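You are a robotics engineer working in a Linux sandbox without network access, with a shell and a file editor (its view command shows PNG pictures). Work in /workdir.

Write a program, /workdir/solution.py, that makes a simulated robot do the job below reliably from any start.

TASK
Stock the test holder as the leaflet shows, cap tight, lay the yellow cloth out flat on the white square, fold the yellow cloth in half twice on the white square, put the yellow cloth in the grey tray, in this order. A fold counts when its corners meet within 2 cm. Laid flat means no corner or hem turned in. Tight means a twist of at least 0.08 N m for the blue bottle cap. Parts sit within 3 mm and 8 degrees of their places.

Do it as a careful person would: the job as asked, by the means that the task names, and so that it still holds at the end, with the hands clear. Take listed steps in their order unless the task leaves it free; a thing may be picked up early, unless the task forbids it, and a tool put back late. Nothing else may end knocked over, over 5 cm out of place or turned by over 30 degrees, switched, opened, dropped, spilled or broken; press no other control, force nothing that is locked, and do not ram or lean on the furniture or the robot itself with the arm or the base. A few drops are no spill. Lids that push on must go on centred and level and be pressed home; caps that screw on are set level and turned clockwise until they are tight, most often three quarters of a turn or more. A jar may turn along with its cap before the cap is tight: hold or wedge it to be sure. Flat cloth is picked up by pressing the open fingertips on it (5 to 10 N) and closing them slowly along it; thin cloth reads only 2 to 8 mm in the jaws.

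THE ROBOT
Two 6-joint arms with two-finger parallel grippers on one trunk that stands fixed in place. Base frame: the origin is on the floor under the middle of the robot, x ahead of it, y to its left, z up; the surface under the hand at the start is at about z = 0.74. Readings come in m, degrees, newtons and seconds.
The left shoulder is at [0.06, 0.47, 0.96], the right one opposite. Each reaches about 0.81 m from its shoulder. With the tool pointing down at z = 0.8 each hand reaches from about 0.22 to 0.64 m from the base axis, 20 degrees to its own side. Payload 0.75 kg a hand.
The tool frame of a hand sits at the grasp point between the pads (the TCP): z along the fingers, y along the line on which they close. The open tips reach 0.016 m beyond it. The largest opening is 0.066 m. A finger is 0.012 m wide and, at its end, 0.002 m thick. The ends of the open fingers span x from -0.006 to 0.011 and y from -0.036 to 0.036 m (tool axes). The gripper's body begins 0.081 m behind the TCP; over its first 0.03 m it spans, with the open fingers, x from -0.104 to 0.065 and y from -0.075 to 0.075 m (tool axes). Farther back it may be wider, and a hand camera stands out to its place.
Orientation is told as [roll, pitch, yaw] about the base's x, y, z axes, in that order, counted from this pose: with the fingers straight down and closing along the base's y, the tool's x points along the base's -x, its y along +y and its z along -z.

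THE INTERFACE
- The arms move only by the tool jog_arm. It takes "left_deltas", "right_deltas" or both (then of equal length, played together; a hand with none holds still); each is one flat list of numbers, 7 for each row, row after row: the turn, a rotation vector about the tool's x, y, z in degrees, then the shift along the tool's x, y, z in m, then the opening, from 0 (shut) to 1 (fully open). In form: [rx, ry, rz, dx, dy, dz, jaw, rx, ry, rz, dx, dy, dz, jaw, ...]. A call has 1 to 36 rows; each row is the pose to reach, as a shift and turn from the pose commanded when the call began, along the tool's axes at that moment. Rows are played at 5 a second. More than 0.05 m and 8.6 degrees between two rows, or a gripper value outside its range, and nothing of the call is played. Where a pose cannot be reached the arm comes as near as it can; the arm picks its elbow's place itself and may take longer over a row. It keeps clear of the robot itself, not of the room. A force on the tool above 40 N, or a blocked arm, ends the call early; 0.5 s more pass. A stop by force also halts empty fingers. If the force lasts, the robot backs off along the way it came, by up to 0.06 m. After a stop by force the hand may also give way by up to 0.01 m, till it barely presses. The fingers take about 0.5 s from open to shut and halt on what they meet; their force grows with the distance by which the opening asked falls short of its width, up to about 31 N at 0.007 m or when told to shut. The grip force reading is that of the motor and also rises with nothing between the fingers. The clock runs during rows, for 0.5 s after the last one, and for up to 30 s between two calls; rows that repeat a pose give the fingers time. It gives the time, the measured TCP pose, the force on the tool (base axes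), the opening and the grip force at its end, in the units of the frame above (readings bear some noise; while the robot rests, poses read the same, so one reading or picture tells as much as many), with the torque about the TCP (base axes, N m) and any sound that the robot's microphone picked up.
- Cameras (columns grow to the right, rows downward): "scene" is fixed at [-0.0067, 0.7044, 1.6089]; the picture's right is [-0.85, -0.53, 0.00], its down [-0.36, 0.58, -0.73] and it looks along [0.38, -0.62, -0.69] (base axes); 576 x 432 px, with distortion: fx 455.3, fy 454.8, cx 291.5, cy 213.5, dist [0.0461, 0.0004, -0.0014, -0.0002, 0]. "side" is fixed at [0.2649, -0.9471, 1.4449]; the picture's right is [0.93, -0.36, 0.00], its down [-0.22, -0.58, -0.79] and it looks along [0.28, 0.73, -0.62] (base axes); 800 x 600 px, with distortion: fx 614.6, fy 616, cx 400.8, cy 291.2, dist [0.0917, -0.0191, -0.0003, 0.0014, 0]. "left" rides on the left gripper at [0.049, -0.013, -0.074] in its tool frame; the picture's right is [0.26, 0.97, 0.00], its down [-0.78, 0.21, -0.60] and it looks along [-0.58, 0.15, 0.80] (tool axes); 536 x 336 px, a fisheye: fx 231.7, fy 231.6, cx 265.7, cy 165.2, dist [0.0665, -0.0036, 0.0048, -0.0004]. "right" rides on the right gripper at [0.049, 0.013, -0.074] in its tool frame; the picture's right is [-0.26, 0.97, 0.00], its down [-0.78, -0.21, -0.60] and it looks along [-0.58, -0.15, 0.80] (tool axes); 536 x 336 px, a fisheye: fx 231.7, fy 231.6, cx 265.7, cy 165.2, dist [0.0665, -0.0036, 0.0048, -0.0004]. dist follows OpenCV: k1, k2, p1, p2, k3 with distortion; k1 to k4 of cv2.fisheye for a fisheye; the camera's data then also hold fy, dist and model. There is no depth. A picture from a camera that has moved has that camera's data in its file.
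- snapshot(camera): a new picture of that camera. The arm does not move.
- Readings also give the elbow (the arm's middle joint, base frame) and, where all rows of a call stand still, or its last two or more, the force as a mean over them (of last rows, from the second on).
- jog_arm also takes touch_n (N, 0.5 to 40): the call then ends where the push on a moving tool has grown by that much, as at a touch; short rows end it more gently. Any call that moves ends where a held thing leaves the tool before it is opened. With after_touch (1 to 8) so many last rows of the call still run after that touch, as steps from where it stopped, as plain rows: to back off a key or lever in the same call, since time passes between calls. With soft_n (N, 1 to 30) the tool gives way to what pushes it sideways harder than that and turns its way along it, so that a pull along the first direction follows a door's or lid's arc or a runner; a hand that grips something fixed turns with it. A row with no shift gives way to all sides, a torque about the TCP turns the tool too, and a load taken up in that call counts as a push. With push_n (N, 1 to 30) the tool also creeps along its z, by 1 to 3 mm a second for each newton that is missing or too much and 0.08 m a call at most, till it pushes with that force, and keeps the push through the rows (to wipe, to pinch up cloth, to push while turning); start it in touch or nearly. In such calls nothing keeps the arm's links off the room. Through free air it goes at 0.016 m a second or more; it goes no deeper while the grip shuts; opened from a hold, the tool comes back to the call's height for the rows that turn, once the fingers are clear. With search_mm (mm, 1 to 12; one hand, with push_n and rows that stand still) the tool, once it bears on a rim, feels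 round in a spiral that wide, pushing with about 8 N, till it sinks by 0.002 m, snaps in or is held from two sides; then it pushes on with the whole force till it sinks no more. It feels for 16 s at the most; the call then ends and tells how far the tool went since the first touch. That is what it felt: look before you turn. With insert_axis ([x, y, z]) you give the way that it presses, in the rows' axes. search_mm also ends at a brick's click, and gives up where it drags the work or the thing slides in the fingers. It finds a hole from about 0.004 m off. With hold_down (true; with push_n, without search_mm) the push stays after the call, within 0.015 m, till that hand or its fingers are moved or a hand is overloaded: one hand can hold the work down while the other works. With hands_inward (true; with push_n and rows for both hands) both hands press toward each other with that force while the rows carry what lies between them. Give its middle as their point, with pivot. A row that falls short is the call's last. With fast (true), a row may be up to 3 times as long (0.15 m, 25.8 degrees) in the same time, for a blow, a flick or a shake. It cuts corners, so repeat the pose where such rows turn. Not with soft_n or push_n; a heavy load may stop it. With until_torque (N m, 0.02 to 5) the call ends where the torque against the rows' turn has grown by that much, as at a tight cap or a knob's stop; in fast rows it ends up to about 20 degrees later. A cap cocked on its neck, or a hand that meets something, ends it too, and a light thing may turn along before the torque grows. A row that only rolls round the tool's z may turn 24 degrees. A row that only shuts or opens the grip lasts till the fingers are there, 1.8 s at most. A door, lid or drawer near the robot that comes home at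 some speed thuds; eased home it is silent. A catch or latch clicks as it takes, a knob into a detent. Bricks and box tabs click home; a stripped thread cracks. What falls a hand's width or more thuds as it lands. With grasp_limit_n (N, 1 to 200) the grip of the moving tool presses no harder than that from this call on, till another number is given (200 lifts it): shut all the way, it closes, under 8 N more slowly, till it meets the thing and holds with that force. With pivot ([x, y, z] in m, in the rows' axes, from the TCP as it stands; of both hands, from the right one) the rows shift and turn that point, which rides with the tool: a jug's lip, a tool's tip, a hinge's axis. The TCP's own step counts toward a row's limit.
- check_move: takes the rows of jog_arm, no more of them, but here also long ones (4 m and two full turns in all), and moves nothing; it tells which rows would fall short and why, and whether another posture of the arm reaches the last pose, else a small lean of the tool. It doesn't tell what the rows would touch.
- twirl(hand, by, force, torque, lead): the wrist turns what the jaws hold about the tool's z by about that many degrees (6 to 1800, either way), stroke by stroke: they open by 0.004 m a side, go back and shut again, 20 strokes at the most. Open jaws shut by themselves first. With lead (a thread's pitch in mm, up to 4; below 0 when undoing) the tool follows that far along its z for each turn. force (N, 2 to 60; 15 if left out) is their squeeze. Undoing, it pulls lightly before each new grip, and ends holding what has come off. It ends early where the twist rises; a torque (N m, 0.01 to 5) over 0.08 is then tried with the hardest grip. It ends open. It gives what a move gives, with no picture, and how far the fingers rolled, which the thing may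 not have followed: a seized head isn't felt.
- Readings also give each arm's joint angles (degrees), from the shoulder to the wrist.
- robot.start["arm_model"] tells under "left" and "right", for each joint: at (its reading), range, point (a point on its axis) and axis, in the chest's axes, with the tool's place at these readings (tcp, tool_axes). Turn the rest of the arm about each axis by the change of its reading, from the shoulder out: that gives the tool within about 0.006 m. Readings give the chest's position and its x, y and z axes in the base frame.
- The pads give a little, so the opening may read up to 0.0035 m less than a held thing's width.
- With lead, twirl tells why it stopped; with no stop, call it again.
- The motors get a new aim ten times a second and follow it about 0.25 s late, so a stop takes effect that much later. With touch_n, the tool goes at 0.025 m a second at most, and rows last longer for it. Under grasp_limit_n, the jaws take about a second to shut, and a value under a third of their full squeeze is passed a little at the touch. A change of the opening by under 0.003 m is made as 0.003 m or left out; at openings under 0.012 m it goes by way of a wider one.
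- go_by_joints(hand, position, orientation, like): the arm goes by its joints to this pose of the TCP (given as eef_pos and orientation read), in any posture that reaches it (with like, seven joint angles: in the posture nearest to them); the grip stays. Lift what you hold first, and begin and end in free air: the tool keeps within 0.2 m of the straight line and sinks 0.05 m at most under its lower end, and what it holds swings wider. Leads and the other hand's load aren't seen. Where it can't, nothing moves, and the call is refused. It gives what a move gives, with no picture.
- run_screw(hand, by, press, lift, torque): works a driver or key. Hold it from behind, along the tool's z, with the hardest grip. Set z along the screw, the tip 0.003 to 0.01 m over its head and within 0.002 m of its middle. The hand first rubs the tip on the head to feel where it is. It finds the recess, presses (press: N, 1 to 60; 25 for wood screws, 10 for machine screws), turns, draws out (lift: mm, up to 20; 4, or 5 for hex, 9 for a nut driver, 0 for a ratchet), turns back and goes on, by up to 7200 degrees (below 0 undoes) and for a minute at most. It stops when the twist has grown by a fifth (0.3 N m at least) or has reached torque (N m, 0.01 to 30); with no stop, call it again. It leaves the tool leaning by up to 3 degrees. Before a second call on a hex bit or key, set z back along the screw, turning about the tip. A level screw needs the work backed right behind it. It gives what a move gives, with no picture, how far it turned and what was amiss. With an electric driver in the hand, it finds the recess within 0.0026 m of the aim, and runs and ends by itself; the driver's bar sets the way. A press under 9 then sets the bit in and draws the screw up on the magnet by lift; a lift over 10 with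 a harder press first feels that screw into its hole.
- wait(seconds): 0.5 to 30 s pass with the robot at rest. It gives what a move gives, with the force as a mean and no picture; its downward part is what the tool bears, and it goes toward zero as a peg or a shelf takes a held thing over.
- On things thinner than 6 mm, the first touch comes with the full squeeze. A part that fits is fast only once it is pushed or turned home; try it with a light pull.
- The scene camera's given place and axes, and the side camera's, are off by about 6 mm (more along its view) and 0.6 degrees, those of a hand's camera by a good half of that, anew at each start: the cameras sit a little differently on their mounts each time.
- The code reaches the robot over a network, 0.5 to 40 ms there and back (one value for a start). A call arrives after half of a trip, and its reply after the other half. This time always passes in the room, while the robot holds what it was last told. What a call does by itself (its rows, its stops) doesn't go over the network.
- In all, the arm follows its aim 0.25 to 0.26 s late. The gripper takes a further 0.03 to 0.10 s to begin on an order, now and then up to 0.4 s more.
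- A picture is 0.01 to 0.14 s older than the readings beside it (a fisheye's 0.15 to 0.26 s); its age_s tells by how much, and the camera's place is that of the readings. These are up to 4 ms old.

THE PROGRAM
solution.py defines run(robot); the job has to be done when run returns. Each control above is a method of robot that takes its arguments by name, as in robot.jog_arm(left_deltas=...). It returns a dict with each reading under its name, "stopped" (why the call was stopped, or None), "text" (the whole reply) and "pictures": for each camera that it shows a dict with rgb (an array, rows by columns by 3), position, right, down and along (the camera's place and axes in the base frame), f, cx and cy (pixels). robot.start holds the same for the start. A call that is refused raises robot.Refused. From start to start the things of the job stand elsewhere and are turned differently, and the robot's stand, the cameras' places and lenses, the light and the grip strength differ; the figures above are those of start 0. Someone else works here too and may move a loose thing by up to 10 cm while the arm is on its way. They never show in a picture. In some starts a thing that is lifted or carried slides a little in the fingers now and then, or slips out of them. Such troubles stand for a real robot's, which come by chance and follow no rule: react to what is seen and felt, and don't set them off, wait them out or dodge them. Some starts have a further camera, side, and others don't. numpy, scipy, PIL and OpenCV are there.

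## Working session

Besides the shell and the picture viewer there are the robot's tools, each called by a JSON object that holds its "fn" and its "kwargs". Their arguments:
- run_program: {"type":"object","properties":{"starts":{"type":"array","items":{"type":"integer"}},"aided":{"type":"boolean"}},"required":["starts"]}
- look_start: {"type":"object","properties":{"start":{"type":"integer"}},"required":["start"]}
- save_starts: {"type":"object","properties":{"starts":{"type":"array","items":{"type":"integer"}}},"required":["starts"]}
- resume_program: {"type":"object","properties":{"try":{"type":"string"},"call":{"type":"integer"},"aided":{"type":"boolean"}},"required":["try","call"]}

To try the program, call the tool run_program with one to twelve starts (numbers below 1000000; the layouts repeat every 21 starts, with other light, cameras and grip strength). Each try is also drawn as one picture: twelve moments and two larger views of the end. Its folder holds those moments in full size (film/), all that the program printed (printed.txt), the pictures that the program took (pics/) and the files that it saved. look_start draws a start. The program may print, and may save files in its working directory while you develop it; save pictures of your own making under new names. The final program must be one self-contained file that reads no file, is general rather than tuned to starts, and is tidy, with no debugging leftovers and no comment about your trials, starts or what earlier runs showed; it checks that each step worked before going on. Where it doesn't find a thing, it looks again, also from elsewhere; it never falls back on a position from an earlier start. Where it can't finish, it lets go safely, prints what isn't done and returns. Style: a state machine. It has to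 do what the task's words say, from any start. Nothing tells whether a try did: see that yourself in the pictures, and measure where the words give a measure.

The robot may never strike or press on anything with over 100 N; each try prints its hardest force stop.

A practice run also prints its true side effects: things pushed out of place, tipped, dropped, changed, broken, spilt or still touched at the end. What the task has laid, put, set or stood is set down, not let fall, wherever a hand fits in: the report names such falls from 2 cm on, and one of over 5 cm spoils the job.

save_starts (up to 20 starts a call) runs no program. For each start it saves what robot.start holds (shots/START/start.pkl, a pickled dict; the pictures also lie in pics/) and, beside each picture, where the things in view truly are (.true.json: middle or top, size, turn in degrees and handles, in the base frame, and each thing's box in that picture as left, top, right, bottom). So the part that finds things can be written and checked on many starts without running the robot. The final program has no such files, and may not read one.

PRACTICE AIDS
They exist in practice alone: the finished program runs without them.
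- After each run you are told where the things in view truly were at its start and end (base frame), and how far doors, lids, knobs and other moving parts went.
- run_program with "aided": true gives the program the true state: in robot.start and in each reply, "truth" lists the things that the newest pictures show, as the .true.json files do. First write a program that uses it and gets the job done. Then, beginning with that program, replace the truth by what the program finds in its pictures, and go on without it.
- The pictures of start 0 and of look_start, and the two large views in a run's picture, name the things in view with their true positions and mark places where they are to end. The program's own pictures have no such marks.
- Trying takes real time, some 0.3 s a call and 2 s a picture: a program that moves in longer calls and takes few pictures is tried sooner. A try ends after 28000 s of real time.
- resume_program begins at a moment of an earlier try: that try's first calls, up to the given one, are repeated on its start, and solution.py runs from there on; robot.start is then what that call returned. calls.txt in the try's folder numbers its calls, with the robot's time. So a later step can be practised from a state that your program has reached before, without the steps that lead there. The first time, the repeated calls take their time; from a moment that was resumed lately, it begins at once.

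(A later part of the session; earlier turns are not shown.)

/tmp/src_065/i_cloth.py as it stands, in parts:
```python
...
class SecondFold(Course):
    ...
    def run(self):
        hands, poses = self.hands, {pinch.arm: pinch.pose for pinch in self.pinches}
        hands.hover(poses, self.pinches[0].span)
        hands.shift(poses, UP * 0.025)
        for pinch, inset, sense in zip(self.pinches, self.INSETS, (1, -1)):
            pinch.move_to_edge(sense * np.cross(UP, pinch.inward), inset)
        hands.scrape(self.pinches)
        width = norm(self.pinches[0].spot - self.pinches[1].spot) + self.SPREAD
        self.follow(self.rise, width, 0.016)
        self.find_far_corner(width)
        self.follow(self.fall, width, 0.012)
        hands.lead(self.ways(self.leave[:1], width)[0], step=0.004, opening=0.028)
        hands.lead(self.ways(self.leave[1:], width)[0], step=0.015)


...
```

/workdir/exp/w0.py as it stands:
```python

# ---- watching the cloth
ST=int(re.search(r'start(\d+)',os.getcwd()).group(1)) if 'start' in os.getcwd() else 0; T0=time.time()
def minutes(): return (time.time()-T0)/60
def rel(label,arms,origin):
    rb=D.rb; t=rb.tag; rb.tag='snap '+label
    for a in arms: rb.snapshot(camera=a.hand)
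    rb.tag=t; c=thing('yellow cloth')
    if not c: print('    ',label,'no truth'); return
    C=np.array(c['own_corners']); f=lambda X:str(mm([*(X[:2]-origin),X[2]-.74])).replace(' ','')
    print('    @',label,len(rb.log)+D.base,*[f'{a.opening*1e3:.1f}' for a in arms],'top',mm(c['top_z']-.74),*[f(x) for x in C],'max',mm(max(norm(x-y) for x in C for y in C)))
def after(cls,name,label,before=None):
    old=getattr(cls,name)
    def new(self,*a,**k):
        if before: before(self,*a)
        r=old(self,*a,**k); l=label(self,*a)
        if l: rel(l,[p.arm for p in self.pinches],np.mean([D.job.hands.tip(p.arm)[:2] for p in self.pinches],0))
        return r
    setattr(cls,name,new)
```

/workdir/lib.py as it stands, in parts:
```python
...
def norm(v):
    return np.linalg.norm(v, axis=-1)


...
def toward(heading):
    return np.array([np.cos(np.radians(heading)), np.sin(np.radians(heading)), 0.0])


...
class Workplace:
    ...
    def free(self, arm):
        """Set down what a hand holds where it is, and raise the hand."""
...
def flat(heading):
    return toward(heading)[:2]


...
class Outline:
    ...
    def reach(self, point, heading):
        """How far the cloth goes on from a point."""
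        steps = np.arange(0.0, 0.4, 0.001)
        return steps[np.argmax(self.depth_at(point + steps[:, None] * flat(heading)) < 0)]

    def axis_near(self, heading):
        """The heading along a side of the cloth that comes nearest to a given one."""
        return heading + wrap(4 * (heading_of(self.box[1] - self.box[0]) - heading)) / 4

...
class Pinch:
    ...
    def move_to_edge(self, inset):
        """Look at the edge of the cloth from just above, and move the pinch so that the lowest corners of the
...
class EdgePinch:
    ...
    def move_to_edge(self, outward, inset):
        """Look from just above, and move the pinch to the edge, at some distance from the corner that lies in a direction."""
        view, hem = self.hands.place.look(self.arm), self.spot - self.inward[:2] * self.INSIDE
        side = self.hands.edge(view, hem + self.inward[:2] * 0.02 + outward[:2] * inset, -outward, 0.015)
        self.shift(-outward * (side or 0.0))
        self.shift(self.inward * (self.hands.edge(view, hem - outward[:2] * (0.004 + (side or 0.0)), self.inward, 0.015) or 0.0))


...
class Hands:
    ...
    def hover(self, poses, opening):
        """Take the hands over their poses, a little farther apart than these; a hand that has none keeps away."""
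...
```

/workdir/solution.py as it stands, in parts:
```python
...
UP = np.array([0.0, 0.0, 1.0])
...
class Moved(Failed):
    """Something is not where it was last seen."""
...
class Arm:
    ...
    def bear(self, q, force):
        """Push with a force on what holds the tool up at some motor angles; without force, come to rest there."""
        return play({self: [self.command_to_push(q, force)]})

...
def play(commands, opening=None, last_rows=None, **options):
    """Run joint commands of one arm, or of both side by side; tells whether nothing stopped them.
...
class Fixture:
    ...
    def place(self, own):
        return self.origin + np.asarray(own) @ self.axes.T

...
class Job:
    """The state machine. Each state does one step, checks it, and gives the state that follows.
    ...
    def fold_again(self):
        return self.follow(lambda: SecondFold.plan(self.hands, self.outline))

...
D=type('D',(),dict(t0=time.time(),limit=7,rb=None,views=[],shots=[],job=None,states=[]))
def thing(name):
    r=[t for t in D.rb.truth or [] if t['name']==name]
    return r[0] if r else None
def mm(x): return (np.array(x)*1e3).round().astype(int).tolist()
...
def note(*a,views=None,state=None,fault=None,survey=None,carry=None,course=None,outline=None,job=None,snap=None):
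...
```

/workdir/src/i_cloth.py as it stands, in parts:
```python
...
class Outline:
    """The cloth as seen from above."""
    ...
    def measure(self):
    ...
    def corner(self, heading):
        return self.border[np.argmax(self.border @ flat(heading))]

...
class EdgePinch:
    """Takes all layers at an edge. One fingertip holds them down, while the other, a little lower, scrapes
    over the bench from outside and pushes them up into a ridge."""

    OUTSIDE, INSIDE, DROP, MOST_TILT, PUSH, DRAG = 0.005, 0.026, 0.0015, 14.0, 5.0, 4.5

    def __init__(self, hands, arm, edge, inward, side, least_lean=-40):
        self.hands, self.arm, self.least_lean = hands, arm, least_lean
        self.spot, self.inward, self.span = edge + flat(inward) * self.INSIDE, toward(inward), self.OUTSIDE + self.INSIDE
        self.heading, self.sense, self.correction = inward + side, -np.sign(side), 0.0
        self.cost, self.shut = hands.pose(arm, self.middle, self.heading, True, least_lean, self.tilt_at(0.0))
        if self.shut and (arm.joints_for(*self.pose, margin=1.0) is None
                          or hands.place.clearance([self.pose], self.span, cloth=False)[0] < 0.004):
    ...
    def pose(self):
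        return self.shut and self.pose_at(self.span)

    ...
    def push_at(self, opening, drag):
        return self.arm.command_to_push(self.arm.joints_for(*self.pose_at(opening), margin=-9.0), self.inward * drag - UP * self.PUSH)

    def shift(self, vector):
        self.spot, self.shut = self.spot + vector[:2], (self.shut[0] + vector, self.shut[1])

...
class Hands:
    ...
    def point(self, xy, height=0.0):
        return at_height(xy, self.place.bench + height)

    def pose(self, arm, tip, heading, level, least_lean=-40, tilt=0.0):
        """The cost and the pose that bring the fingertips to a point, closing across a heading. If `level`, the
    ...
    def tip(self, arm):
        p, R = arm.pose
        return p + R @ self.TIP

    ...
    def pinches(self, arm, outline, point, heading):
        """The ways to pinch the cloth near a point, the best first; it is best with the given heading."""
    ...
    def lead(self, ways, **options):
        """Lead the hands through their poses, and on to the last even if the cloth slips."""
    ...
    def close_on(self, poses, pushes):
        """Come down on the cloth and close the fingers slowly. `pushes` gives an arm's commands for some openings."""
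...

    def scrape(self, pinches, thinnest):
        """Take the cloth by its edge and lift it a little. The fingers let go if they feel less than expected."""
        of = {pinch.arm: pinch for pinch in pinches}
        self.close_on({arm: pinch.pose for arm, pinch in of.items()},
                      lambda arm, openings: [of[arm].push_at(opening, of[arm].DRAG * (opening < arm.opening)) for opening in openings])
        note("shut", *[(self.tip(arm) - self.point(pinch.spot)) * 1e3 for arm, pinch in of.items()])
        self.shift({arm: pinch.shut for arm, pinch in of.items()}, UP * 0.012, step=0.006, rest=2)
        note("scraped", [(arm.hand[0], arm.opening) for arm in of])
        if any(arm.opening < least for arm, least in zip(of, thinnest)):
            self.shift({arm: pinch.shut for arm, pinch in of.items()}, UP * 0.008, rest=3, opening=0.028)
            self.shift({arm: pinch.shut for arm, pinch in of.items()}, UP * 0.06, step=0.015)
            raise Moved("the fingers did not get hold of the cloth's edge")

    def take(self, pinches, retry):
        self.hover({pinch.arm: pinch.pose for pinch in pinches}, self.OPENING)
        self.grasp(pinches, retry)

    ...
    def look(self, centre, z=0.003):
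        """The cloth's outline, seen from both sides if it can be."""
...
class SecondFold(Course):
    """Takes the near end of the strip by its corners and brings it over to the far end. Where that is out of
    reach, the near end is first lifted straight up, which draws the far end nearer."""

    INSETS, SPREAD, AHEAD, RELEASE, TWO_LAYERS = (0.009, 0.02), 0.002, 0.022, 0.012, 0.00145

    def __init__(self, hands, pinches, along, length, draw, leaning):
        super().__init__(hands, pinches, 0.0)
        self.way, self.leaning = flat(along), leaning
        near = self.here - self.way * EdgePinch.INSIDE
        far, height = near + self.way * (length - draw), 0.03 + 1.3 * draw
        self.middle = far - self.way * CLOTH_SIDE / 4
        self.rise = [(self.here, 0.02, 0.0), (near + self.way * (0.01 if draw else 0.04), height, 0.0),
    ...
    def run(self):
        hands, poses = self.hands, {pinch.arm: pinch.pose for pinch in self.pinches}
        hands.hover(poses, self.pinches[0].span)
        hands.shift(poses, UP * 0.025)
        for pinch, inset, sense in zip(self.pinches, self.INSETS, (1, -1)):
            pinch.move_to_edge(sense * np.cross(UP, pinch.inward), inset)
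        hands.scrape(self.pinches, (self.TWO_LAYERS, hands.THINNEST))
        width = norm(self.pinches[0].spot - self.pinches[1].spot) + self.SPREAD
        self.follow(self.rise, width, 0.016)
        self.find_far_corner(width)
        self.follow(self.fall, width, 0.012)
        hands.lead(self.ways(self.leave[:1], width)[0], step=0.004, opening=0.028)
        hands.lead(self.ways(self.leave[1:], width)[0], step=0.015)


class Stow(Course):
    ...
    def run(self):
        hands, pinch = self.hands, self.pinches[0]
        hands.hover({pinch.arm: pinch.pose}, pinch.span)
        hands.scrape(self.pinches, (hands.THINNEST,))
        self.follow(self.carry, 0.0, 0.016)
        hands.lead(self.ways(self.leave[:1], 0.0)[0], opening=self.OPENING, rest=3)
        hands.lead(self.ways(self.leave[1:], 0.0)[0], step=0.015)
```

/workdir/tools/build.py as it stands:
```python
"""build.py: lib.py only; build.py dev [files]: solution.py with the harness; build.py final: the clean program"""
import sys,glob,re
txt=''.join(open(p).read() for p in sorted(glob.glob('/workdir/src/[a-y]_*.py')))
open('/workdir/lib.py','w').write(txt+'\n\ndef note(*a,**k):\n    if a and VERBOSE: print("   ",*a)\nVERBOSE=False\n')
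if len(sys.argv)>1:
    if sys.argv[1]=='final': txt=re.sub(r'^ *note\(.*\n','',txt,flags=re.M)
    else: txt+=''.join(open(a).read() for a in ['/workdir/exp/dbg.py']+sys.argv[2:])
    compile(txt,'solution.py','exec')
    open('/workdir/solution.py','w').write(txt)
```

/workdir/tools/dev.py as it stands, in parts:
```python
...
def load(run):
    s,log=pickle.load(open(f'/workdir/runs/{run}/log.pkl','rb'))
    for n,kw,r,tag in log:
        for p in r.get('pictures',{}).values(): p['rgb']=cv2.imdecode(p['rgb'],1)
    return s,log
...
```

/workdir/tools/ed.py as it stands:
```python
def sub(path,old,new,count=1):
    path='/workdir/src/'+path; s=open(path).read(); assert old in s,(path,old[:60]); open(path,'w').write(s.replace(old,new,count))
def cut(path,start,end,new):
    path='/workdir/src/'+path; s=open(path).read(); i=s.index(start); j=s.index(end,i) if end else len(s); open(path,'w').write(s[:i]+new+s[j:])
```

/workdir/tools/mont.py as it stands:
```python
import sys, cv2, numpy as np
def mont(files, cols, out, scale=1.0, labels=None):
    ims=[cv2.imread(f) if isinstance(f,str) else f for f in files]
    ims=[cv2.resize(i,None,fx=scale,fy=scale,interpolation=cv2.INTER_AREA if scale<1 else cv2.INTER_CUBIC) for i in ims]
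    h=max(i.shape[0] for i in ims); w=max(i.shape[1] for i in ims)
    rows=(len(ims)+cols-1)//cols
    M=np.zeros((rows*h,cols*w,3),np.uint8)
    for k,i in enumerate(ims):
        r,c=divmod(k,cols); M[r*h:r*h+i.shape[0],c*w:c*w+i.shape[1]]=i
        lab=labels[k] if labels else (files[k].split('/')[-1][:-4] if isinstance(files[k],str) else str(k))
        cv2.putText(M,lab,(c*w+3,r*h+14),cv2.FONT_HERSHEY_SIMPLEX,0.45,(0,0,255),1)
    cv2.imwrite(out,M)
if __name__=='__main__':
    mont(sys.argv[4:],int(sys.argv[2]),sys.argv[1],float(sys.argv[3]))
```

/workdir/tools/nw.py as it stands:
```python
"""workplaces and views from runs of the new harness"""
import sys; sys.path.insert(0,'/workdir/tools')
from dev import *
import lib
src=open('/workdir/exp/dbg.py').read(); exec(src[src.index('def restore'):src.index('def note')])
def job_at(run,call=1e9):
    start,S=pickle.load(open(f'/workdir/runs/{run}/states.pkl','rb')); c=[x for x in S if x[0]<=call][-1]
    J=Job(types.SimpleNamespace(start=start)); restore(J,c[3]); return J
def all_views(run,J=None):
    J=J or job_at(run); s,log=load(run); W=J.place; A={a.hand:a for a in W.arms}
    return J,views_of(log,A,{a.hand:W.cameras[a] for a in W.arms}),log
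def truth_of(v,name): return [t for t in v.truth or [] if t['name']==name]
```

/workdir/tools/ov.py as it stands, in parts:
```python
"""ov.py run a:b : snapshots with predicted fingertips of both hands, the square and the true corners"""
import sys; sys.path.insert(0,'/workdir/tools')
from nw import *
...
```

```bash
cd /workdir; cat > /tmp/e2.py <<'E'
import sys; sys.path.insert(0,'/workdir/tools')
from ed import *
f='i_cloth.py'
sub(f,'''    def shift(self, vector):
        self.spot, self.shut''','''    def feel_tilt(self):
        """Feel at what heights the outer fingertip meets the bench and the inner one the cloth, and set the tilt
        so that the outer one is sure to bear."""
        arm, heights = self.arm, []
        self.hands.lead({arm: [(self.pose[0] + UP * height, self.pose[1]) for height in (0.014, 0.003)]}, step=0.008)
        for side in (1, -1):
            self.correction = 4.0 * side
            play({arm: [self.push_at(self.span, 0.0)] * 2})
            across = arm.pose[1][:, 1] * np.sign(arm.pose[1][:, 1] @ self.inward)
            heights.append((self.hands.tip(arm) - side * across * (self.span / 2 + 0.002))[2])
        self.correction = np.degrees((np.clip(heights[1] - heights[0], 0.0, 0.004) + self.BITE - self.DROP) / (self.span + 0.004))
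        note("felt", np.round((np.array(heights) - self.hands.place.bench) * 1e3, 2), round(self.correction, 1))

    def leaves_a_layer(self, outward):
        """Whether, with the edge lifted, some cloth still shows where it lay; `outward` leads to the corner."""
        behind = self.spot - self.inward[:2] * 0.012 - outward[:2] * 0.016
        edge = self.hands.edge(self.hands.place.look(self.arm), behind, self.inward, 0.03)
        note("behind", edge)
        return edge is not None and edge < 0.002

    def shift(self, vector):
        self.spot, self.shut''')
sub(f,'OUTSIDE, INSIDE, DROP, MOST_TILT, PUSH, DRAG = 0.005, 0.026, 0.0015, 14.0, 5.0, 4.5','OUTSIDE, INSIDE, DROP, BITE, MOST_TILT, PUSH, DRAG = 0.005, 0.026, 0.0015, 0.001, 14.0, 5.0, 4.5')
cut(f,'    def scrape(self, pinches, thinnest):','    def take(self','''    def scrape(self, pinches, corner=None):
        """Take the cloth by its edge and lift it a little. The fingers lay it back if they have not got all of it;
        `corner` is the direction in which the first pinch has an open corner."""
        of = {pinch.arm: pinch for pinch in pinches}
        self.close_on({arm: pinch.pose for arm, pinch in of.items()},
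                      lambda arm, openings: [of[arm].push_at(opening, of[arm].DRAG * (opening < arm.opening)) for opening in openings])
        note("shut", *[(self.tip(arm) - self.point(pinch.spot)) * 1e3 for arm, pinch in of.items()])
        poses, inward = {arm: pinch.shut for arm, pinch in of.items()}, pinches[0].inward
        self.shift(poses, UP * 0.016, step=0.006, rest=2)
        note("scraped", [(arm.hand[0], arm.opening) for arm in of])
        if min(arm.opening for arm in of) < self.THINNEST or corner is not None and pinches[0].leaves_a_layer(corner):
            self.shift(poses, UP * 0.01 - inward * 0.014, step=0.006)
            self.shift(poses, UP * 0.01 - inward * 0.026, step=0.004, opening=0.028)
            self.shift(poses, UP * 0.06 - inward * 0.026, step=0.015)
            raise Moved("the fingers did not get hold of the cloth's edge")

''')
sub(f,'''        hands.scrape(self.pinches, (self.TWO_LAYERS, hands.THINNEST))''','''        self.pinches[0].feel_tilt()
        hands.scrape(self.pinches, np.cross(UP, self.pinches[0].inward))''')
sub(f,'hands.scrape(self.pinches, (hands.THINNEST,))','hands.scrape(self.pinches)')
sub(f,'INSETS, SPREAD, AHEAD, RELEASE, TWO_LAYERS = (0.009, 0.02), 0.002, 0.022, 0.012, 0.00145','INSETS, SPREAD, AHEAD, RELEASE = (0.011, 0.02), 0.002, 0.022, 0.012')
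E
python3 /tmp/e2.py && sed -n '/def scrape/,/def grasp/p' src/i_cloth.py | tail -12; cat tools/ed.py
cat > exp/x2.py <<'E'
D.limit=9
_lv=EdgePinch.leaves_a_layer
def _lv2(self,o):
    t=D.rb.tag; D.rb.tag='snap behind'; r=_lv(self,o); D.rb.tag=t
    c=thing('yellow cloth')
    if c:
        C=np.array(c['own_corners']); C=C[np.argsort(C[:,0])[:2]]; print('      near corners',[mm([*(x[:2]-self.spot),x[2]-.74]) for x in C],'LEFT' if r else 'ok')
    return r
EdgePinch.leaves_a_layer=_lv2
E
cat > exp/x3.py <<'E'
def outline_of(job):
    f=f'/tmp/outline_{ST}_{D.base}.pkl'
    O=Outline.__new__(Outline); O.mask=pickle.load(open(f,'rb')); O.whole=True; O.measure(); return O
def EXP(job):
    job.outline=O=outline_of(job); job.place.heap[:]=0; job.folds=1
    EdgePinch.BITE=-0.0012
    try: job.fold_again(); return None
    except Moved as e: print(e)
    EdgePinch.BITE=0.001
    return job.fold_again()
def _stop(self): print('STOP',minutes()); return None
_stop.__name__='stow'; Job.stow=Job.spread=_stop
E
python3 tools/build.py dev exp/w0.py exp/x2.py exp/x3.py; python3 -m pyflakes solution.py 2>/dev/null | head
```

```text
        note("scraped", [(arm.hand[0], arm.opening) for arm in of])
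        if min(arm.opening for arm in of) < self.THINNEST or corner is not None and pinches[0].leaves_a_layer(corner):
            self.shift(poses, UP * 0.01 - inward * 0.014, step=0.006)
            self.shift(poses, UP * 0.01 - inward * 0.026, step=0.004, opening=0.028)
            self.shift(poses, UP * 0.06 - inward * 0.026, step=0.015)
            raise Moved("the fingers did not get hold of the cloth's edge")

    def take(self, pinches, retry):
        self.hover({pinch.arm: pinch.pose for pinch in pinches}, self.OPENING)
        self.grasp(pinches, retry)

    def grasp(self, pinches, retry):
def sub(path,old,new,count=1):
    path='/workdir/src/'+path; s=open(path).read(); assert old in s,(path,old[:60]); open(path,'w').write(s.replace(old,new,count))
def cut(path,start,end,new):
    path='/workdir/src/'+path; s=open(path).read(); i=s.index(start); j=s.index(end,i) if end else len(s); open(path,'w').write(s[:i]+new+s[j:])
```

{"fn": "resume_program", "kwargs": {"try": "055_start38", "call": 235, "aided": true}}

```text
start 38: the program ran to its end; ended at 463 s after 41 calls; force stops 0; side effects: none; picture: runs/071_start38/film.png
truly, at the start (base frame, m): cleaner bottle middle [0.572, -0.107, 0.776], turned 79.0 degrees; black loupe middle [0.518, -0.3, 0.755], turned -3.0 degrees; orange brush middle [0.579, -0.196, 0.745], turned -164.0 degrees; green test cell middle [0.571, -0.294, 0.765], turned 42.0 degrees; green test cell middle [0.657, -0.187, 0.765], turned -159.0 degrees; green test cell middle [0.662, -0.395, 0.765], turned -113.0 degrees; blue bottle cap middle [0.62, -0.387, 0.747], turned -159.0 degrees; yellow cloth middle [0.33, -0.18, 0.76], its own corners [[0.309, -0.111, 0.741], [0.261, -0.184, 0.741],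 [0.305, -0.255, 0.741], [0.412, -0.165, 0.74]], 26% lying open; white square top [0.435, 0.09, 0.74], turned -90.0 degrees; grey tray top [0.341, -0.456, 0.743], turned -91.0 degrees; grey tray middle [0.341, -0.456, 0.751], turned -91.0 degrees; green safe speaker middle [0.347, -0.586, 0.756], turned -90.0 degrees; silver power switch middle [0.305, -0.586, 0.757], turned -90.0 degrees; green safe speaker middle [0.347, -0.622, 0.756], turned -90.0 degrees; silver power switch middle [0.305, -0.622, 0.757], turned -90.0 degrees; white parts board middle [0.325, -0.64, 0.747], turned -90.0 degrees
truly, at the end (base frame, m): cleaner bottle middle [0.572, -0.107, 0.776], turned 79.0 degrees; black loupe middle [0.518, -0.3, 0.755], turned -3.0 degrees; orange brush middle [0.579, -0.196, 0.745], turned -164.0 degrees; green test cell middle [0.571, -0.294, 0.765], turned 42.0 degrees; green test cell middle [0.657, -0.187, 0.765], turned -159.0 degrees; green test cell middle [0.662, -0.395, 0.765], turned -113.0 degrees; blue bottle cap middle [0.62, -0.387, 0.747], turned -159.0 degrees; yellow cloth middle [0.42, 0.112, 0.743], its own corners [[0.542, 0.171, 0.743], [0.316, 0.157, 0.743], [0.299, 0.165, 0.741], [0.551, 0.165, 0.745]], 47% lying open; white square top [0.435, 0.09, 0.74], turned -90.0 degrees; grey tray top [0.341, -0.456, 0.743], turned -91.0 degrees; blue t-shirt middle [0.505, 0.417, 0.757], its own corners (two of the hem, then the upper outer ends) [[0.349, 0.239, 0.767], [0.602, 0.361, 0.796], [0.644, 0.41, 0.799], [0.304, 0.541, 0.744]], the middle of its top edge [0.587, 0.537, 0.757], 30% lying open
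```

```bash
cd /workdir; cat runs/071*/out.txt | cut -c1-200; python3 tools/sn.py 071_start38 2 l : 0.07
```

```text
RESUMED /workdir/runs/055_start38/states.pkl inspect_cloth
   SecondFold 3.8 [('l', [318, 174], 90), ('r', [320, 78], 90)] turn 0 way [1. 0.]
      edge [-2.  -1.5 -1.5 -1.5]
      edge [0.5 0.5 0.5 0.5 0.5]
      edge [4.5 6.  7.  8.  8. ]
      edge [-0.5  0.   0.5  0.5  0. ]
      felt [0.17 1.63] -2.0
      shut [-0.064 -5.15   2.145] [-3.56   1.997  6.342]
      lead stopped stopped in row 4 (left hand): the held thing left the tool; the commanded pose is now the measured one [(0.0, 16.0), (0.0021, 20.2)]
      scraped [('l', 0.0), ('r', 0.0021)]
the fingers did not get hold of the cloth's edge
   SecondFold 3.8 [('l', [318, 174], 90), ('r', [320, 78], 90)] turn 0 way [1. 0.]
      edge [10.   9.   8.5  8.   7.5]
      edge [2.5 5.5 5.5 4.  3. ]
      edge [ 7.   4.5  2.5  0.5 -0.5]
      edge [-1.5 -1.5 -1.5 -2.  -2.5]
      felt [0.28 1.42] 1.1
      shut [ 4.222 -3.917  2.002] [-3.574  1.901  6.48 ]
      scraped [('l', 0.0), ('r', 0.0023)]
Traceback (most recent call last):
  File "solution.py", line 3135, in once
    try: return EXP(job)
                ~~~^^^^^
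  File "solution.py", line 3180, in EXP
    return job.fold_again()
           ~~~~~~~~~~~~~~^^
  File "solution.py", line 2989, in fold_again
    return self.follow(lambda: SecondFold.plan(self.hands, self.outline))
           ~~~~~~~~~~~^^^^^^^^^^^^^^^^^^^^^^^^^^^^^^^^^^^^^^^^^^^^^^^^^^^
  File "solution.py", line 3005, in follow
    self.course.run()
    ~~~~~~~~~~~~~~~^^
  File "solution.py", line 2760, in run
    hands.scrape(self.pinches, np.cross(UP, self.pinches[0].inward))
    ~~~~~~~~~~~~^^^^^^^^^^^^^^^^^^^^^^^^^^^^^^^^^^^^^^^^^^^^^^^^^^^^
  File "solution.py", line 2265, in scrape
    raise Moved("the fingers did not get hold of the cloth's edge")
<run_path>.Moved: the fingers did not get hold of the cloth's edge
END 276 462.9Traceback (most recent call last):
  File "/workdir/tools/sn.py", line 13, in <module>
    mont(ims,cols,'/workdir/view/b.png',labels=L)
    ~~~~^^^^^^^^^^^^^^^^^^^^^^^^^^^^^^^^^^^^^^^^^
  File "/workdir/tools/mont.py", line 5, in mont
    h=max(i.shape[0] for i in ims); w=max(i.shape[1] for i in ims)
ValueError: max() iterable argument is empty
```

View /workdir/view/b.png

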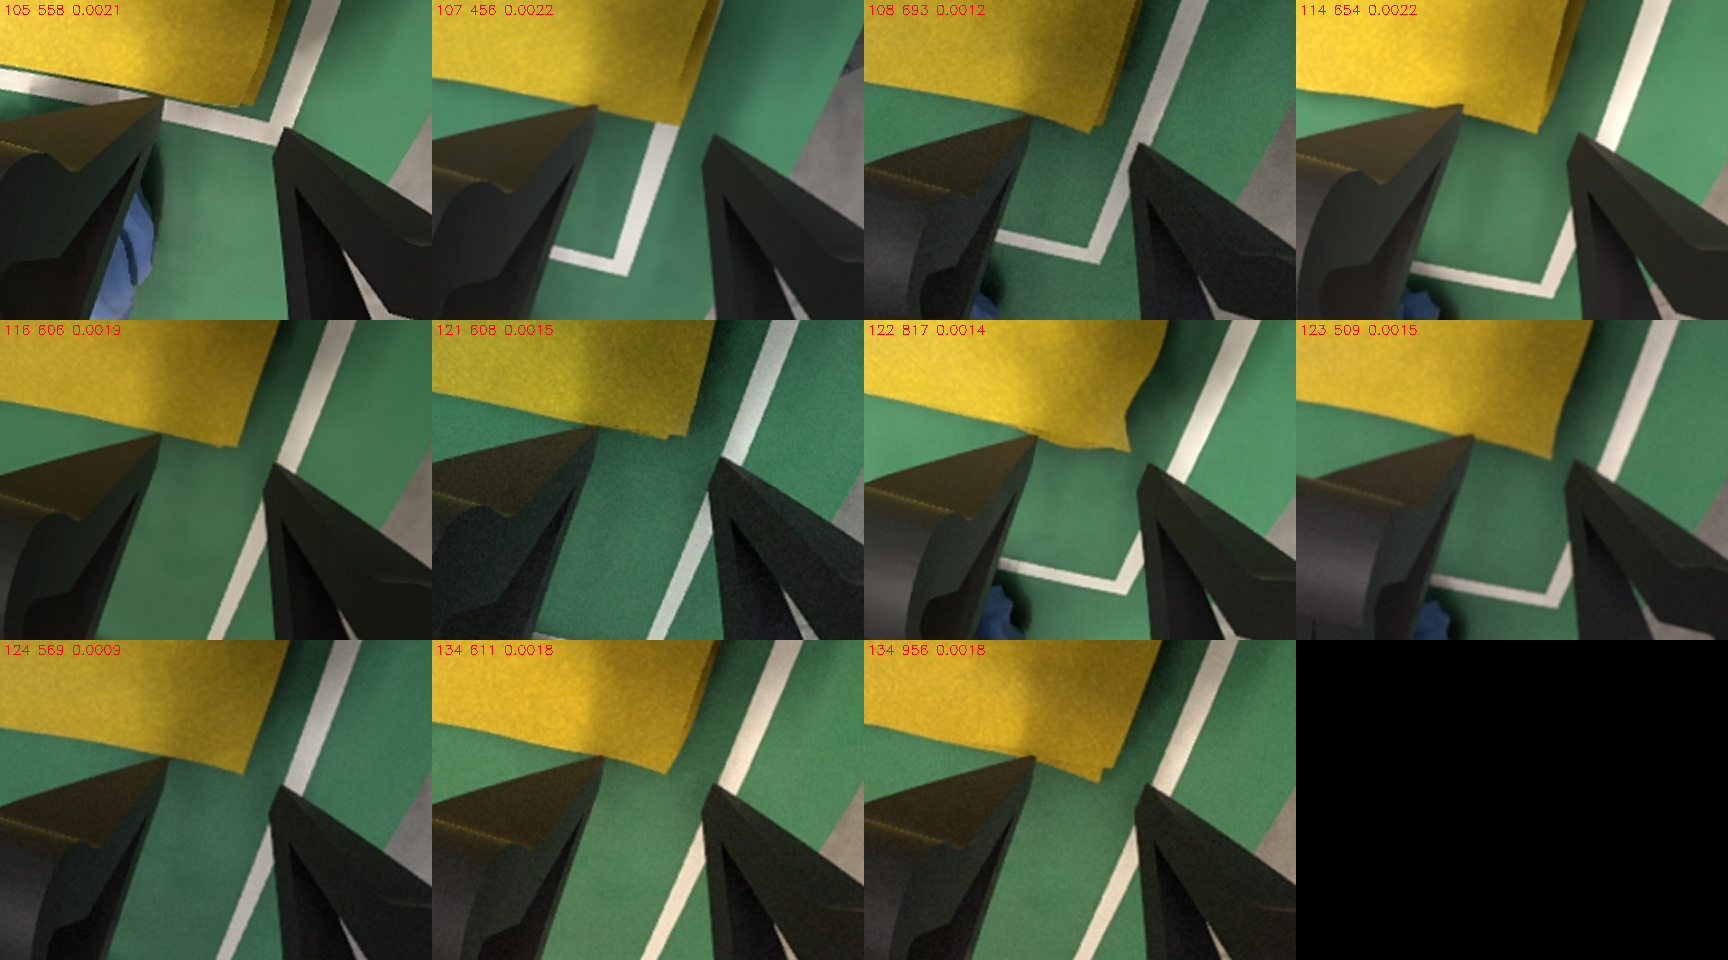

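```bash
cd /workdir; cat > /tmp/v3.py <<'E'
import sys,re; sys.path.insert(0,'/workdir/tools')
from dev import *
ims=[];L=[]
for run in sys.argv[1:]:
    s,log=pickle.load(open(f'/workdir/runs/{run}/log.pkl','rb'))
    last={}
    for k,(nm,kw,r,tag) in enumerate(log):
        if nm=='snapshot' and kw['camera']=='left' and last.get('left_opening',1)<0.04:
            p=r['pictures']['left']; im=cv2.imdecode(p['rgb'],1)[...,::-1]
            im=cv2.resize(im[0:200,130:400],None,fx=1.6,fy=1.6,interpolation=cv2.INTER_CUBIC)
            ims.append(np.ascontiguousarray(im)); L.append(f'{run[:3]} {k+1}')
        if 'left_opening' in r:
            last=r
            if run.startswith('071') and r['left_opening']<0.04: print(k+1,nm,np.round(np.array(r['left_eef_pos'])*1e3,1),r['left_orientation'],r['left_opening'],r['left_wrist_force'],r['left_gripper_force'],len(kw.get('left_deltas',[]))//7)
mont(ims,4,'/workdir/view/b.png',labels=L)
E
python3 /tmp/v3.py 069_start38 071_start38
```

```text
1 wait [556.3  46.  826.4] [-19.1, -14.0, 1.7] 0.0196 [-2.0, 1.4, -3.3] 0.0 0
2 go_by_joints [556.5  45.8 827.4] [-19.2, -14.1, 1.7] 0.0196 [-0.7, 1.4, -1.9] 0.1 0
3 jog_arm [557.2  45.6 829.6] [-19.3, -14.3, 1.7] 0.0196 [-0.9, -1.0, -1.9] 0.0 0
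4 go_by_joints [557.   45.1 828.2] [-19.4, -14.2, 1.8] 0.0196 [6.8, -6.5, -0.6] 0.1 0
7 jog_arm [301.1 178.4 815.6] [-0.9, 1.1, 91.3] 0.0312 [0.9, -0.4, 2.4] 0.1 20
8 jog_arm [300.5 178.8 815. ] [-0.9, 1.0, 91.2] 0.0312 [0.5, 1.6, 1.7] 0.1 0
9 jog_arm [302.1 166.3 782.5] [-0.9, 0.7, 91.2] 0.0312 [-2.8, 4.7, 2.1] 0.1 1
10 wait [303.2 164.5 782.5] [-1.0, 1.0, 91.2] 0.0312 [-2.8, 4.1, 1.9] 0.0 0
12 wait [303.3 164.4 782.5] [-1.0, 1.0, 91.2] 0.0312 [-2.2, 3.4, 2.2] 0.1 0
14 jog_arm [303.9 167.6 760.7] [-1.2, 0.9, 91.3] 0.0312 [0.5, -1.5, 2.8] 0.2 4
15 jog_arm [303.4 170.4 759.1] [-4.4, 0.2, 92.0] 0.0314 [0.2, 0.8, 17.8] 0.6 2
16 jog_arm [306.9 168.4 760. ] [2.2, 0.9, 91.3] 0.0312 [-4.5, 3.3, 17.1] 0.0 2
17 jog_arm [305.8 167.7 769.5] [0.9, 0.8, 91.4] 0.0312 [4.5, -4.4, -3.7] 0.1 1
18 jog_arm [315.2 165.6 758.3] [-9.6, 0.4, 91.3] 0.0053 [-7.2, 0.9, 16.0] 2.5 14
19 jog_arm [313.8 170.4 769.3] [-11.3, 0.2, 92.0] 0.0 [2.3, -1.5, -0.4] 16.0 5
20 jog_arm [312.2 173.4 769.1] [-11.0, -0.6, 92.3] 0.0 [5.1, -4.6, -4.7] 15.7 3
21 jog_arm [298.2 173.  763.2] [-11.1, -0.6, 92.4] 0.0 [4.2, -3.9, -3.3] 15.9 3
22 jog_arm [286.4 172.4 762.6] [-10.8, -0.8, 92.7] 0.0283 [2.9, -3.5, -3.2] 0.1 5
23 jog_arm [284.9 171.  811.4] [-10.5, -0.4, 91.8] 0.0283 [-0.1, 0.9, -4.0] 0.1 4
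24 go_by_joints [285.7 169.7 811.9] [-10.6, -0.2, 91.8] 0.0283 [1.8, -2.5, 0.7] 0.2 0
25 jog_arm [301.9 178.  816.3] [-0.8, 1.4, 90.8] 0.0314 [-4.0, 3.6, 1.0] 0.0 3
26 go_by_joints [302.  177.9 816.4] [-0.8, 1.4, 90.8] 0.0314 [-4.2, 4.6, 1.0] 0.1 0
27 jog_arm [302.3 177.7 816.5] [-0.8, 1.4, 90.8] 0.0314 [-3.8, 4.2, 0.8] 0.1 0
28 jog_arm [302.3 167.2 782.6] [-0.8, 1.0, 91.3] 0.0314 [-3.7, 5.4, 2.1] 0.1 2
29 wait [302.5 166.5 781.9] [-0.8, 1.1, 91.3] 0.0314 [-2.8, 5.0, 2.8] 0.0 0
31 wait [302.6 166.3 781.9] [-0.8, 1.1, 91.3] 0.0314 [-2.2, 4.4, 1.9] 0.0 0
33 jog_arm [307.  158.  760.4] [-0.9, 0.8, 91.4] 0.0314 [-3.5, 4.4, 1.8] 0.0 4
34 jog_arm [307.2 158.  759.5] [-4.7, 0.9, 91.6] 0.0312 [1.5, -0.8, 16.1] 0.0 2
35 jog_arm [310.7 155.9 759.9] [2.0, 1.2, 91.2] 0.0315 [-2.6, 2.3, 14.2] 0.2 2
36 jog_arm [307.9 157.3 770.3] [-1.7, 0.8, 91.4] 0.0314 [5.1, -5.1, -3.8] 0.1 1
37 jog_arm [320.8 158.4 757.2] [-12.9, 0.7, 91.8] 0.0 [-2.2, -2.5, 12.5] 15.2 14
38 jog_arm [316.  161.8 769.3] [-11.3, -0.2, 91.8] 0.0 [0.2, -0.1, -4.2] 16.0 5
39 jog_arm [303.3 161.1 764. ] [-11.1, -0.1, 92.0] 0.0 [4.0, -5.8, -2.9] 16.0 3
40 jog_arm [291.2 161.5 763.8] [-10.9, -0.3, 92.4] 0.0276 [3.2, -3.9, -4.2] 0.0 4
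41 jog_arm [289.2 160.8 812.7] [-10.7, 0.0, 91.4] 0.0276 [-0.7, 1.0, -4.6] 0.1 4
```

View /workdir/view/b.png

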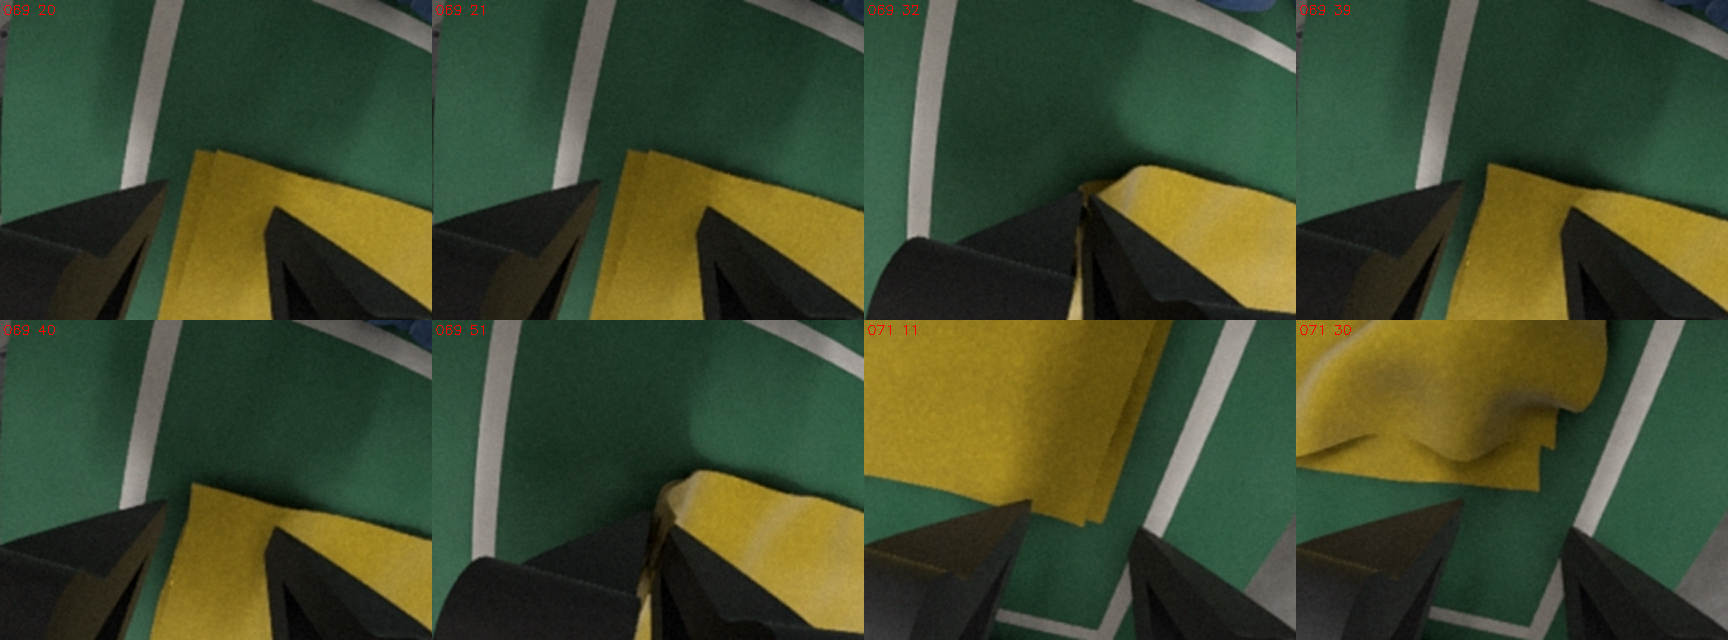

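```bash
cd /workdir; for r in runs/04[89]_start* runs/05[0-9]_start* runs/06[0-3]_start*; do if grep -q "SecondFold\|Fold " $r/out.txt 2>/dev/null; then echo "$r: $(grep -o 'OPENING, PUSH[A-Z_, ]* = [0-9., ]*' $r/solution.py | head -1 | sed 's/.*= //') $(tail -40 $r/solution.py | grep -o 'PUSH *= *[0-9.]*' | tr '\n' ' ') :: $(grep -E 'Fold|took|scraped' $r/out.txt | sed 's/  */ /g; s/\[(.l., \[.*//; s/took//' | tr '\n' ' ' | cut -c1-260)"; fi; done; grep -n "def nip" -A14 runs/060_start38/solution.py | head -40
```

```text
runs/048_start38: 0.046, 4.0, 0.001  ::   0.046 [('l', 0.0023)]   0.046 [('l', 0.0021), ('r', 0.0023)]   0.046 [('l', 0.0019), ('r', 0.0021)]   0.046 [('l', 0.0023), ('r', 0.0023)]  Fold 0.6    0.046 [('l', 0.0021), ('r', 0.0021)]   0.046 [('l', 0.0), ('r', 0.0017)]   0.057999999999999996 [('l', 0.0
runs/048_start47: 0.046, 4.0, 0.001  ::   0.046 [('l', 0.003)]   0.046 [('l', 0.003), ('r', 0.0019)]   0.046 [('l', 0.0019), ('r', 0.0019)]   0.046 [('l', 0.0015), ('r', 0.0015)]   0.046 [('l', 0.0011), ('r', 0.0019)]   0.046 [('l', 0.0019), ('r', 0.0019)]  Fold 0.5    0.046 [('l', 0.0019), ('r', 0.
runs/048_start59: 0.046, 4.0, 0.001  ::   0.046 [('l', 0.0021)]   0.046 [('l', 0.002), ('r', 0.002)]   0.046 [('l', 0.0022), ('r', 0.0021)]  Fold 0.5    0.046 [('l', 0.0021), ('r', 0.0022)]   0.046 [('r', 0.0032)]   0.046 [('l', 0.0029)]   0.046 [('l', 0.0081), ('r', 0.0036)]   0.046 [('l', 0.002), 
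runs/048_start62: 0.046, 4.0, 0.001  ::   0.046 [('l', 0.0023)]   0.046 [('l', 0.0027), ('r', 0.0021)]   0.046 [('l', 0.0025), ('r', 0.0021)]   0.046 [('l', 0.0023), ('r', 0.0023)]   0.046 [('l', 0.0023), ('r', 0.0025)]   0.046 [('l', 0.0025), ('r', 0.0023)]   0.046 [('l', 0.0023), ('r', 0.0023)]   
runs/048_start80: 0.046, 4.0, 0.001  ::   0.046 [('l', 0.0026)]   0.046 [('l', 0.0026), ('r', 0.0021)]   0.046 [('l', 0.0), ('r', 0.0018)]   0.057999999999999996 [('l', 0.0021)]   0.046 [('l', 0.0016), ('r', 0.0018)]  Fold 0.6    0.046 [('l', 0.0018), ('r', 0.0018)]   0.046 [('l', 0.0021)]   0.046 [
runs/051_start59: 0.046, 4.0, 0.001, 0.0027  ::   0.046 [('l', 0.0017), ('r', 0.0021)]   0.046 [('l', 0.0022), ('r', 0.002)]  Fold 0.6    0.046 [('l', 0.0022), ('r', 0.0021)]   0.046 [('l', 0.002)]   0.046 [('l', 0.0)]   0.057999999999999996 [('l', 0.0029)]   0.046 [('l', 0.002)]   0.046 [('l', 0.0018), ('r
runs/054_start38: 0.046, 4.0, 0.001, 0.0027  ::  Fold 2.9    0.046 [('l', 0.0017), ('r', 0.0019)] 
runs/055_start38: 0.046, 4.0, 0.001, 0.0027  ::  Fold 2.9    0.046 [('l', 0.0021), ('r', 0.0021)]  Fold 2.5    0.046 [('l', 0.0019), ('r', 0.0019)] 
runs/056_start38: 0.046, 4.0, 0.001, 0.0027  ::  Fold 2.5    0.046 [('l', 0.0), ('r', 0.0017)] 
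runs/057_start38: 0.046, 4.0, 0.001, 0.0027  ::  Fold 2.5    0.046 [('l', 0.0021), ('r', 0.0019)] 
runs/058_start38: 0.046, 4.0, 0.001, 0.0027  ::  Fold 2.5    0.046 [('l', 0.0019), ('r', 0.0019)] 
runs/060_start38: 0.046, 4.0, 0.001, 0.0027  ::  SecondFold 2.6    0.046 [('l', 0.0017), ('r', 0.0017)] 
runs/061_start38: 0.046, 4.0, 0.001, 0.0027  ::  SecondFold 2.6    0.046 [('l', 0.0021), ('r', 0.0021)] 
runs/062_start38: 0.046, 4.0, 0.001, 0.0027  ::  SecondFold 3.3   scraped [('l', 0.0025), ('r', 0.0019)] 
2180:    def nip(self, poses, opening):
2181-        """Press the open fingertips on the cloth, close them slowly along it and lift them a little."""
2182-        self.shift(poses, UP * 0.003, step=0.015)
2183-        pushes = {arm: [arm.command_to_push(arm.joints_for(*pose, margin=-9.0), -UP * self.PUSH)] for arm, pose in poses.items()}
2184-        play(pushes)
2185-        while not play({arm: push * (1 + int(max(arm.opening for arm in poses) / 0.004)) for arm, push in pushes.items()}, 0.0):
2186-            for arm in poses:
2187-                arm.check_stop()
2188-                arm.jaw = arm.opening / arm.MAX_OPENING
2189-        heights = {arm: self.tip(arm)[2] - abs(R[2, 0]) * self.TIP_WIDTH / 2 - self.place.bench for arm, (_, R) in poses.items()}
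2190-        self.shift(poses, UP * 0.012, step=0.006, rest=2)
2191-        for arm, height in heights.items():
2192-            if arm.opening < self.SINGLE:
2193-                arm.touches.append(np.clip(height - 0.002, -0.012, 0.004))
2194-        note("took", opening, [(arm.hand[0], arm.opening) for arm in poses])
```

```bash
cd /workdir; cat > exp/x1.py <<'E'
D.limit=9
def trial(job,outline,bias,push=5.0,drag=4.5,inside=0.026,inset=0.011,side_=90):
    hands=job.hands; arm=job.place.arms[0]; along=outline.axis_near(0); side=along+90
    spot=outline.centre+flat(along+180)*(outline.reach(outline.centre,along+180)-0.025)
    spot=spot+flat(side)*(outline.reach(spot,side)-inset); edge=spot+flat(along+180)*outline.reach(spot,along+180)
    EdgePinch.INSIDE,EdgePinch.PUSH,EdgePinch.DRAG,EdgePinch.BITE=inside,push,drag,bias
    pinch=EdgePinch(hands,arm,edge,along,side_); poses={arm:pinch.pose}
    print('TRIAL',bias,push,drag,inside,inset,side_)
    if norm(arm.pose[0]-pinch.pose[0])>0.08: hands.hover(poses,pinch.span)
    hands.shift(poses,UP*0.025,opening=pinch.span); pinch.move_to_edge(toward(side),inset)
    pinch.feel_tilt()
    hands.close_on({arm:pinch.pose},lambda arm,os_:[pinch.push_at(o,drag*(o<arm.opening)) for o in os_])
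    print('   shut',(hands.tip(arm)-hands.point(pinch.spot))*1e3,arm.opening,arm.force)
    hands.shift({arm:pinch.shut},UP*0.02,step=0.006,rest=2); print('   opening',arm.opening)
    pinch.leaves_a_layer(toward(side))
    hands.shift({arm:pinch.shut},UP*0.014-pinch.inward*0.014,step=0.006); hands.shift({arm:pinch.shut},UP*0.014-pinch.inward*0.026,step=0.004,opening=0.028); hands.shift({arm:pinch.shut},UP*0.04-pinch.inward*0.026,step=0.015)
def outline_of(job):
    f=f'/tmp/outline_{ST}_{D.base}.pkl'
    O=Outline.__new__(Outline); O.mask=pickle.load(open(f,'rb')); O.whole=True; O.measure(); return O
def EXP(job):
    O=outline_of(job); job.place.heap[:]=0
    for a in [(0.001,5,4.5),(0.001,8,3),(0.0018,5,3),(0.0003,8,3)]:
        try: trial(job,O,*a)
        except Failed as e: print(e); job.place.free(job.place.arms[0])
    print(minutes())
E
python3 tools/build.py dev exp/w0.py exp/x2.py exp/x1.py
```

```text
(no output)
```

{"fn": "resume_program", "kwargs": {"try": "055_start38", "call": 235, "aided": true}}

```text
start 38: the program ran to its end; ended at 464 s after 59 calls; force stops 1, the hardest at 50 N; side effects: none; picture: runs/072_start38/film.png
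truly, at the start (base frame, m): cleaner bottle middle [0.572, -0.107, 0.776], turned 79.0 degrees; black loupe middle [0.518, -0.3, 0.755], turned -3.0 degrees; orange brush middle [0.579, -0.196, 0.745], turned -164.0 degrees; green test cell middle [0.571, -0.294, 0.765], turned 42.0 degrees; green test cell middle [0.657, -0.187, 0.765], turned -159.0 degrees; green test cell middle [0.662, -0.395, 0.765], turned -113.0 degrees; blue bottle cap middle [0.62, -0.387, 0.747], turned -159.0 degrees; yellow cloth middle [0.33, -0.18, 0.76], its own corners [[0.309, -0.111, 0.741], [0.261, -0.184, 0.741], [0.305, -0.255, 0.741], [0.412, -0.165, 0.74]], 26% lying open; white square top [0.435, 0.09, 0.74], turned -90.0 degrees; grey tray top [0.341, -0.456, 0.743], turned -91.0 degrees; grey tray middle [0.341, -0.456, 0.751], turned -91.0 degrees; green safe speaker middle [0.347, -0.586, 0.756], turned -90.0 degrees; silver power switch middle [0.305, -0.586, 0.757], turned -90.0 degrees; green safe speaker middle [0.347, -0.622, 0.756], turned -90.0 degrees; silver power switch middle [0.305, -0.622, 0.757], turned -90.0 degrees; white parts board middle [0.325, -0.64, 0.747], turned -90.0 degrees
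truly, at the end (base frame, m): cleaner bottle middle [0.572, -0.107, 0.776], turned 79.0 degrees; black loupe middle [0.518, -0.3, 0.755], turned -3.0 degrees; orange brush middle [0.579, -0.196, 0.745], turned -164.0 degrees; green test cell middle [0.571, -0.294, 0.765], turned 42.0 degrees; green test cell middle [0.657, -0.187, 0.765], turned -159.0 degrees; green test cell middle [0.662, -0.395, 0.765], turned -113.0 degrees; blue bottle cap middle [0.62, -0.387, 0.747], turned -159.0 degrees; yellow cloth middle [0.418, 0.137, 0.744], its own corners [[0.515, 0.227, 0.741], [0.306, 0.186, 0.741], [0.319, 0.184, 0.741], [0.553, 0.176, 0.747]], 51% lying open; white square top [0.435, 0.09, 0.74], turned -90.0 degrees; grey tray top [0.341, -0.456, 0.743], turned -91.0 degrees; green safe speaker middle [0.347, -0.586, 0.756], turned -90.0 degrees; silver power switch middle [0.305, -0.586, 0.757], turned -90.0 degrees; grey tray middle [0.341, -0.456, 0.751], turned -91.0 degrees; green safe speaker middle [0.347, -0.622, 0.756], turned -90.0 degrees; silver power switch middle [0.305, -0.622, 0.757], turned -90.0 degrees; green safe speaker middle [0.347, -0.658, 0.756], turned -90.0 degrees
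```

```bash
cd /workdir; cat runs/072*/out.txt | cut -c1-200; python3 /tmp/v3.py 072_start38
```

```text
RESUMED /workdir/runs/055_start38/states.pkl inspect_cloth
TRIAL 0.001 5 4.5 0.026 0.011 90
      edge [-2.  -1.5 -1.5 -1. ]
      edge [0.5 0.5 0.5 0.5 0.5]
      felt [0.33 1.48] 1.1
   shut [ 1.949 -4.028  1.901] 0.0021 [-5.6 -1.4 14.8]
   opening 0.0017
      edge [-4.  -2.5 -1.   1.   2.5]
      behind -0.0009999999999999731
      near corners [[5, -3, 29], [8, -8, 16]] LEFT
TRIAL 0.001 8 3 0.026 0.011 90
      edge [-2.5 -3.5 -4.  -4.5]
      edge [-3.5 -3.5 -3.  -2.5 -2. ]
      felt [-0.08  1.22] 1.3
      closing stopped [('stopped in row 14 (left hand): the force on the tool passed its limit at 50 N (the readings are from after the stop); the commanded pose is now the measured one', 0.0047)]
the left arm was stopped in row 14 (left hand): the force on the tool passed its limit at 50 N (the readings are from after the stop); the commanded pose is now the measured one
TRIAL 0.0018 5 3 0.026 0.011 90
      edge [-5.5 -6.  -6.  -6.5]
      edge []
      felt [1.01 1.81] 1.8
   shut [-4.412 -4.04   2.085] 0.0023 [-7.7  0.1 14.9]
   opening 0.0021
      edge [-14.5 -13.5 -11.5  -7.5   0. ]
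      behind -0.011499999999999982
      near corners [[0, 1, 4], [2, 1, 5]] LEFT
TRIAL 0.0003 8 3 0.026 0.011 90
      edge []
      edge [ 2.5  7.5 11.  10.5  9.5]
      felt [-0.03  1.49] 0.5
   shut [-5.943 -5.498  2.513] 0.0049 [-7.6 -0.1 21.3]
   opening 0.0021
      edge [-15.  -13.5 -12.5 -11.5 -10.5]
      behind -0.012499999999999983
      near corners [[-9, 10, 1], [-3, 11, 8]] LEFT
4.661649147669475
END 294 464.1
```

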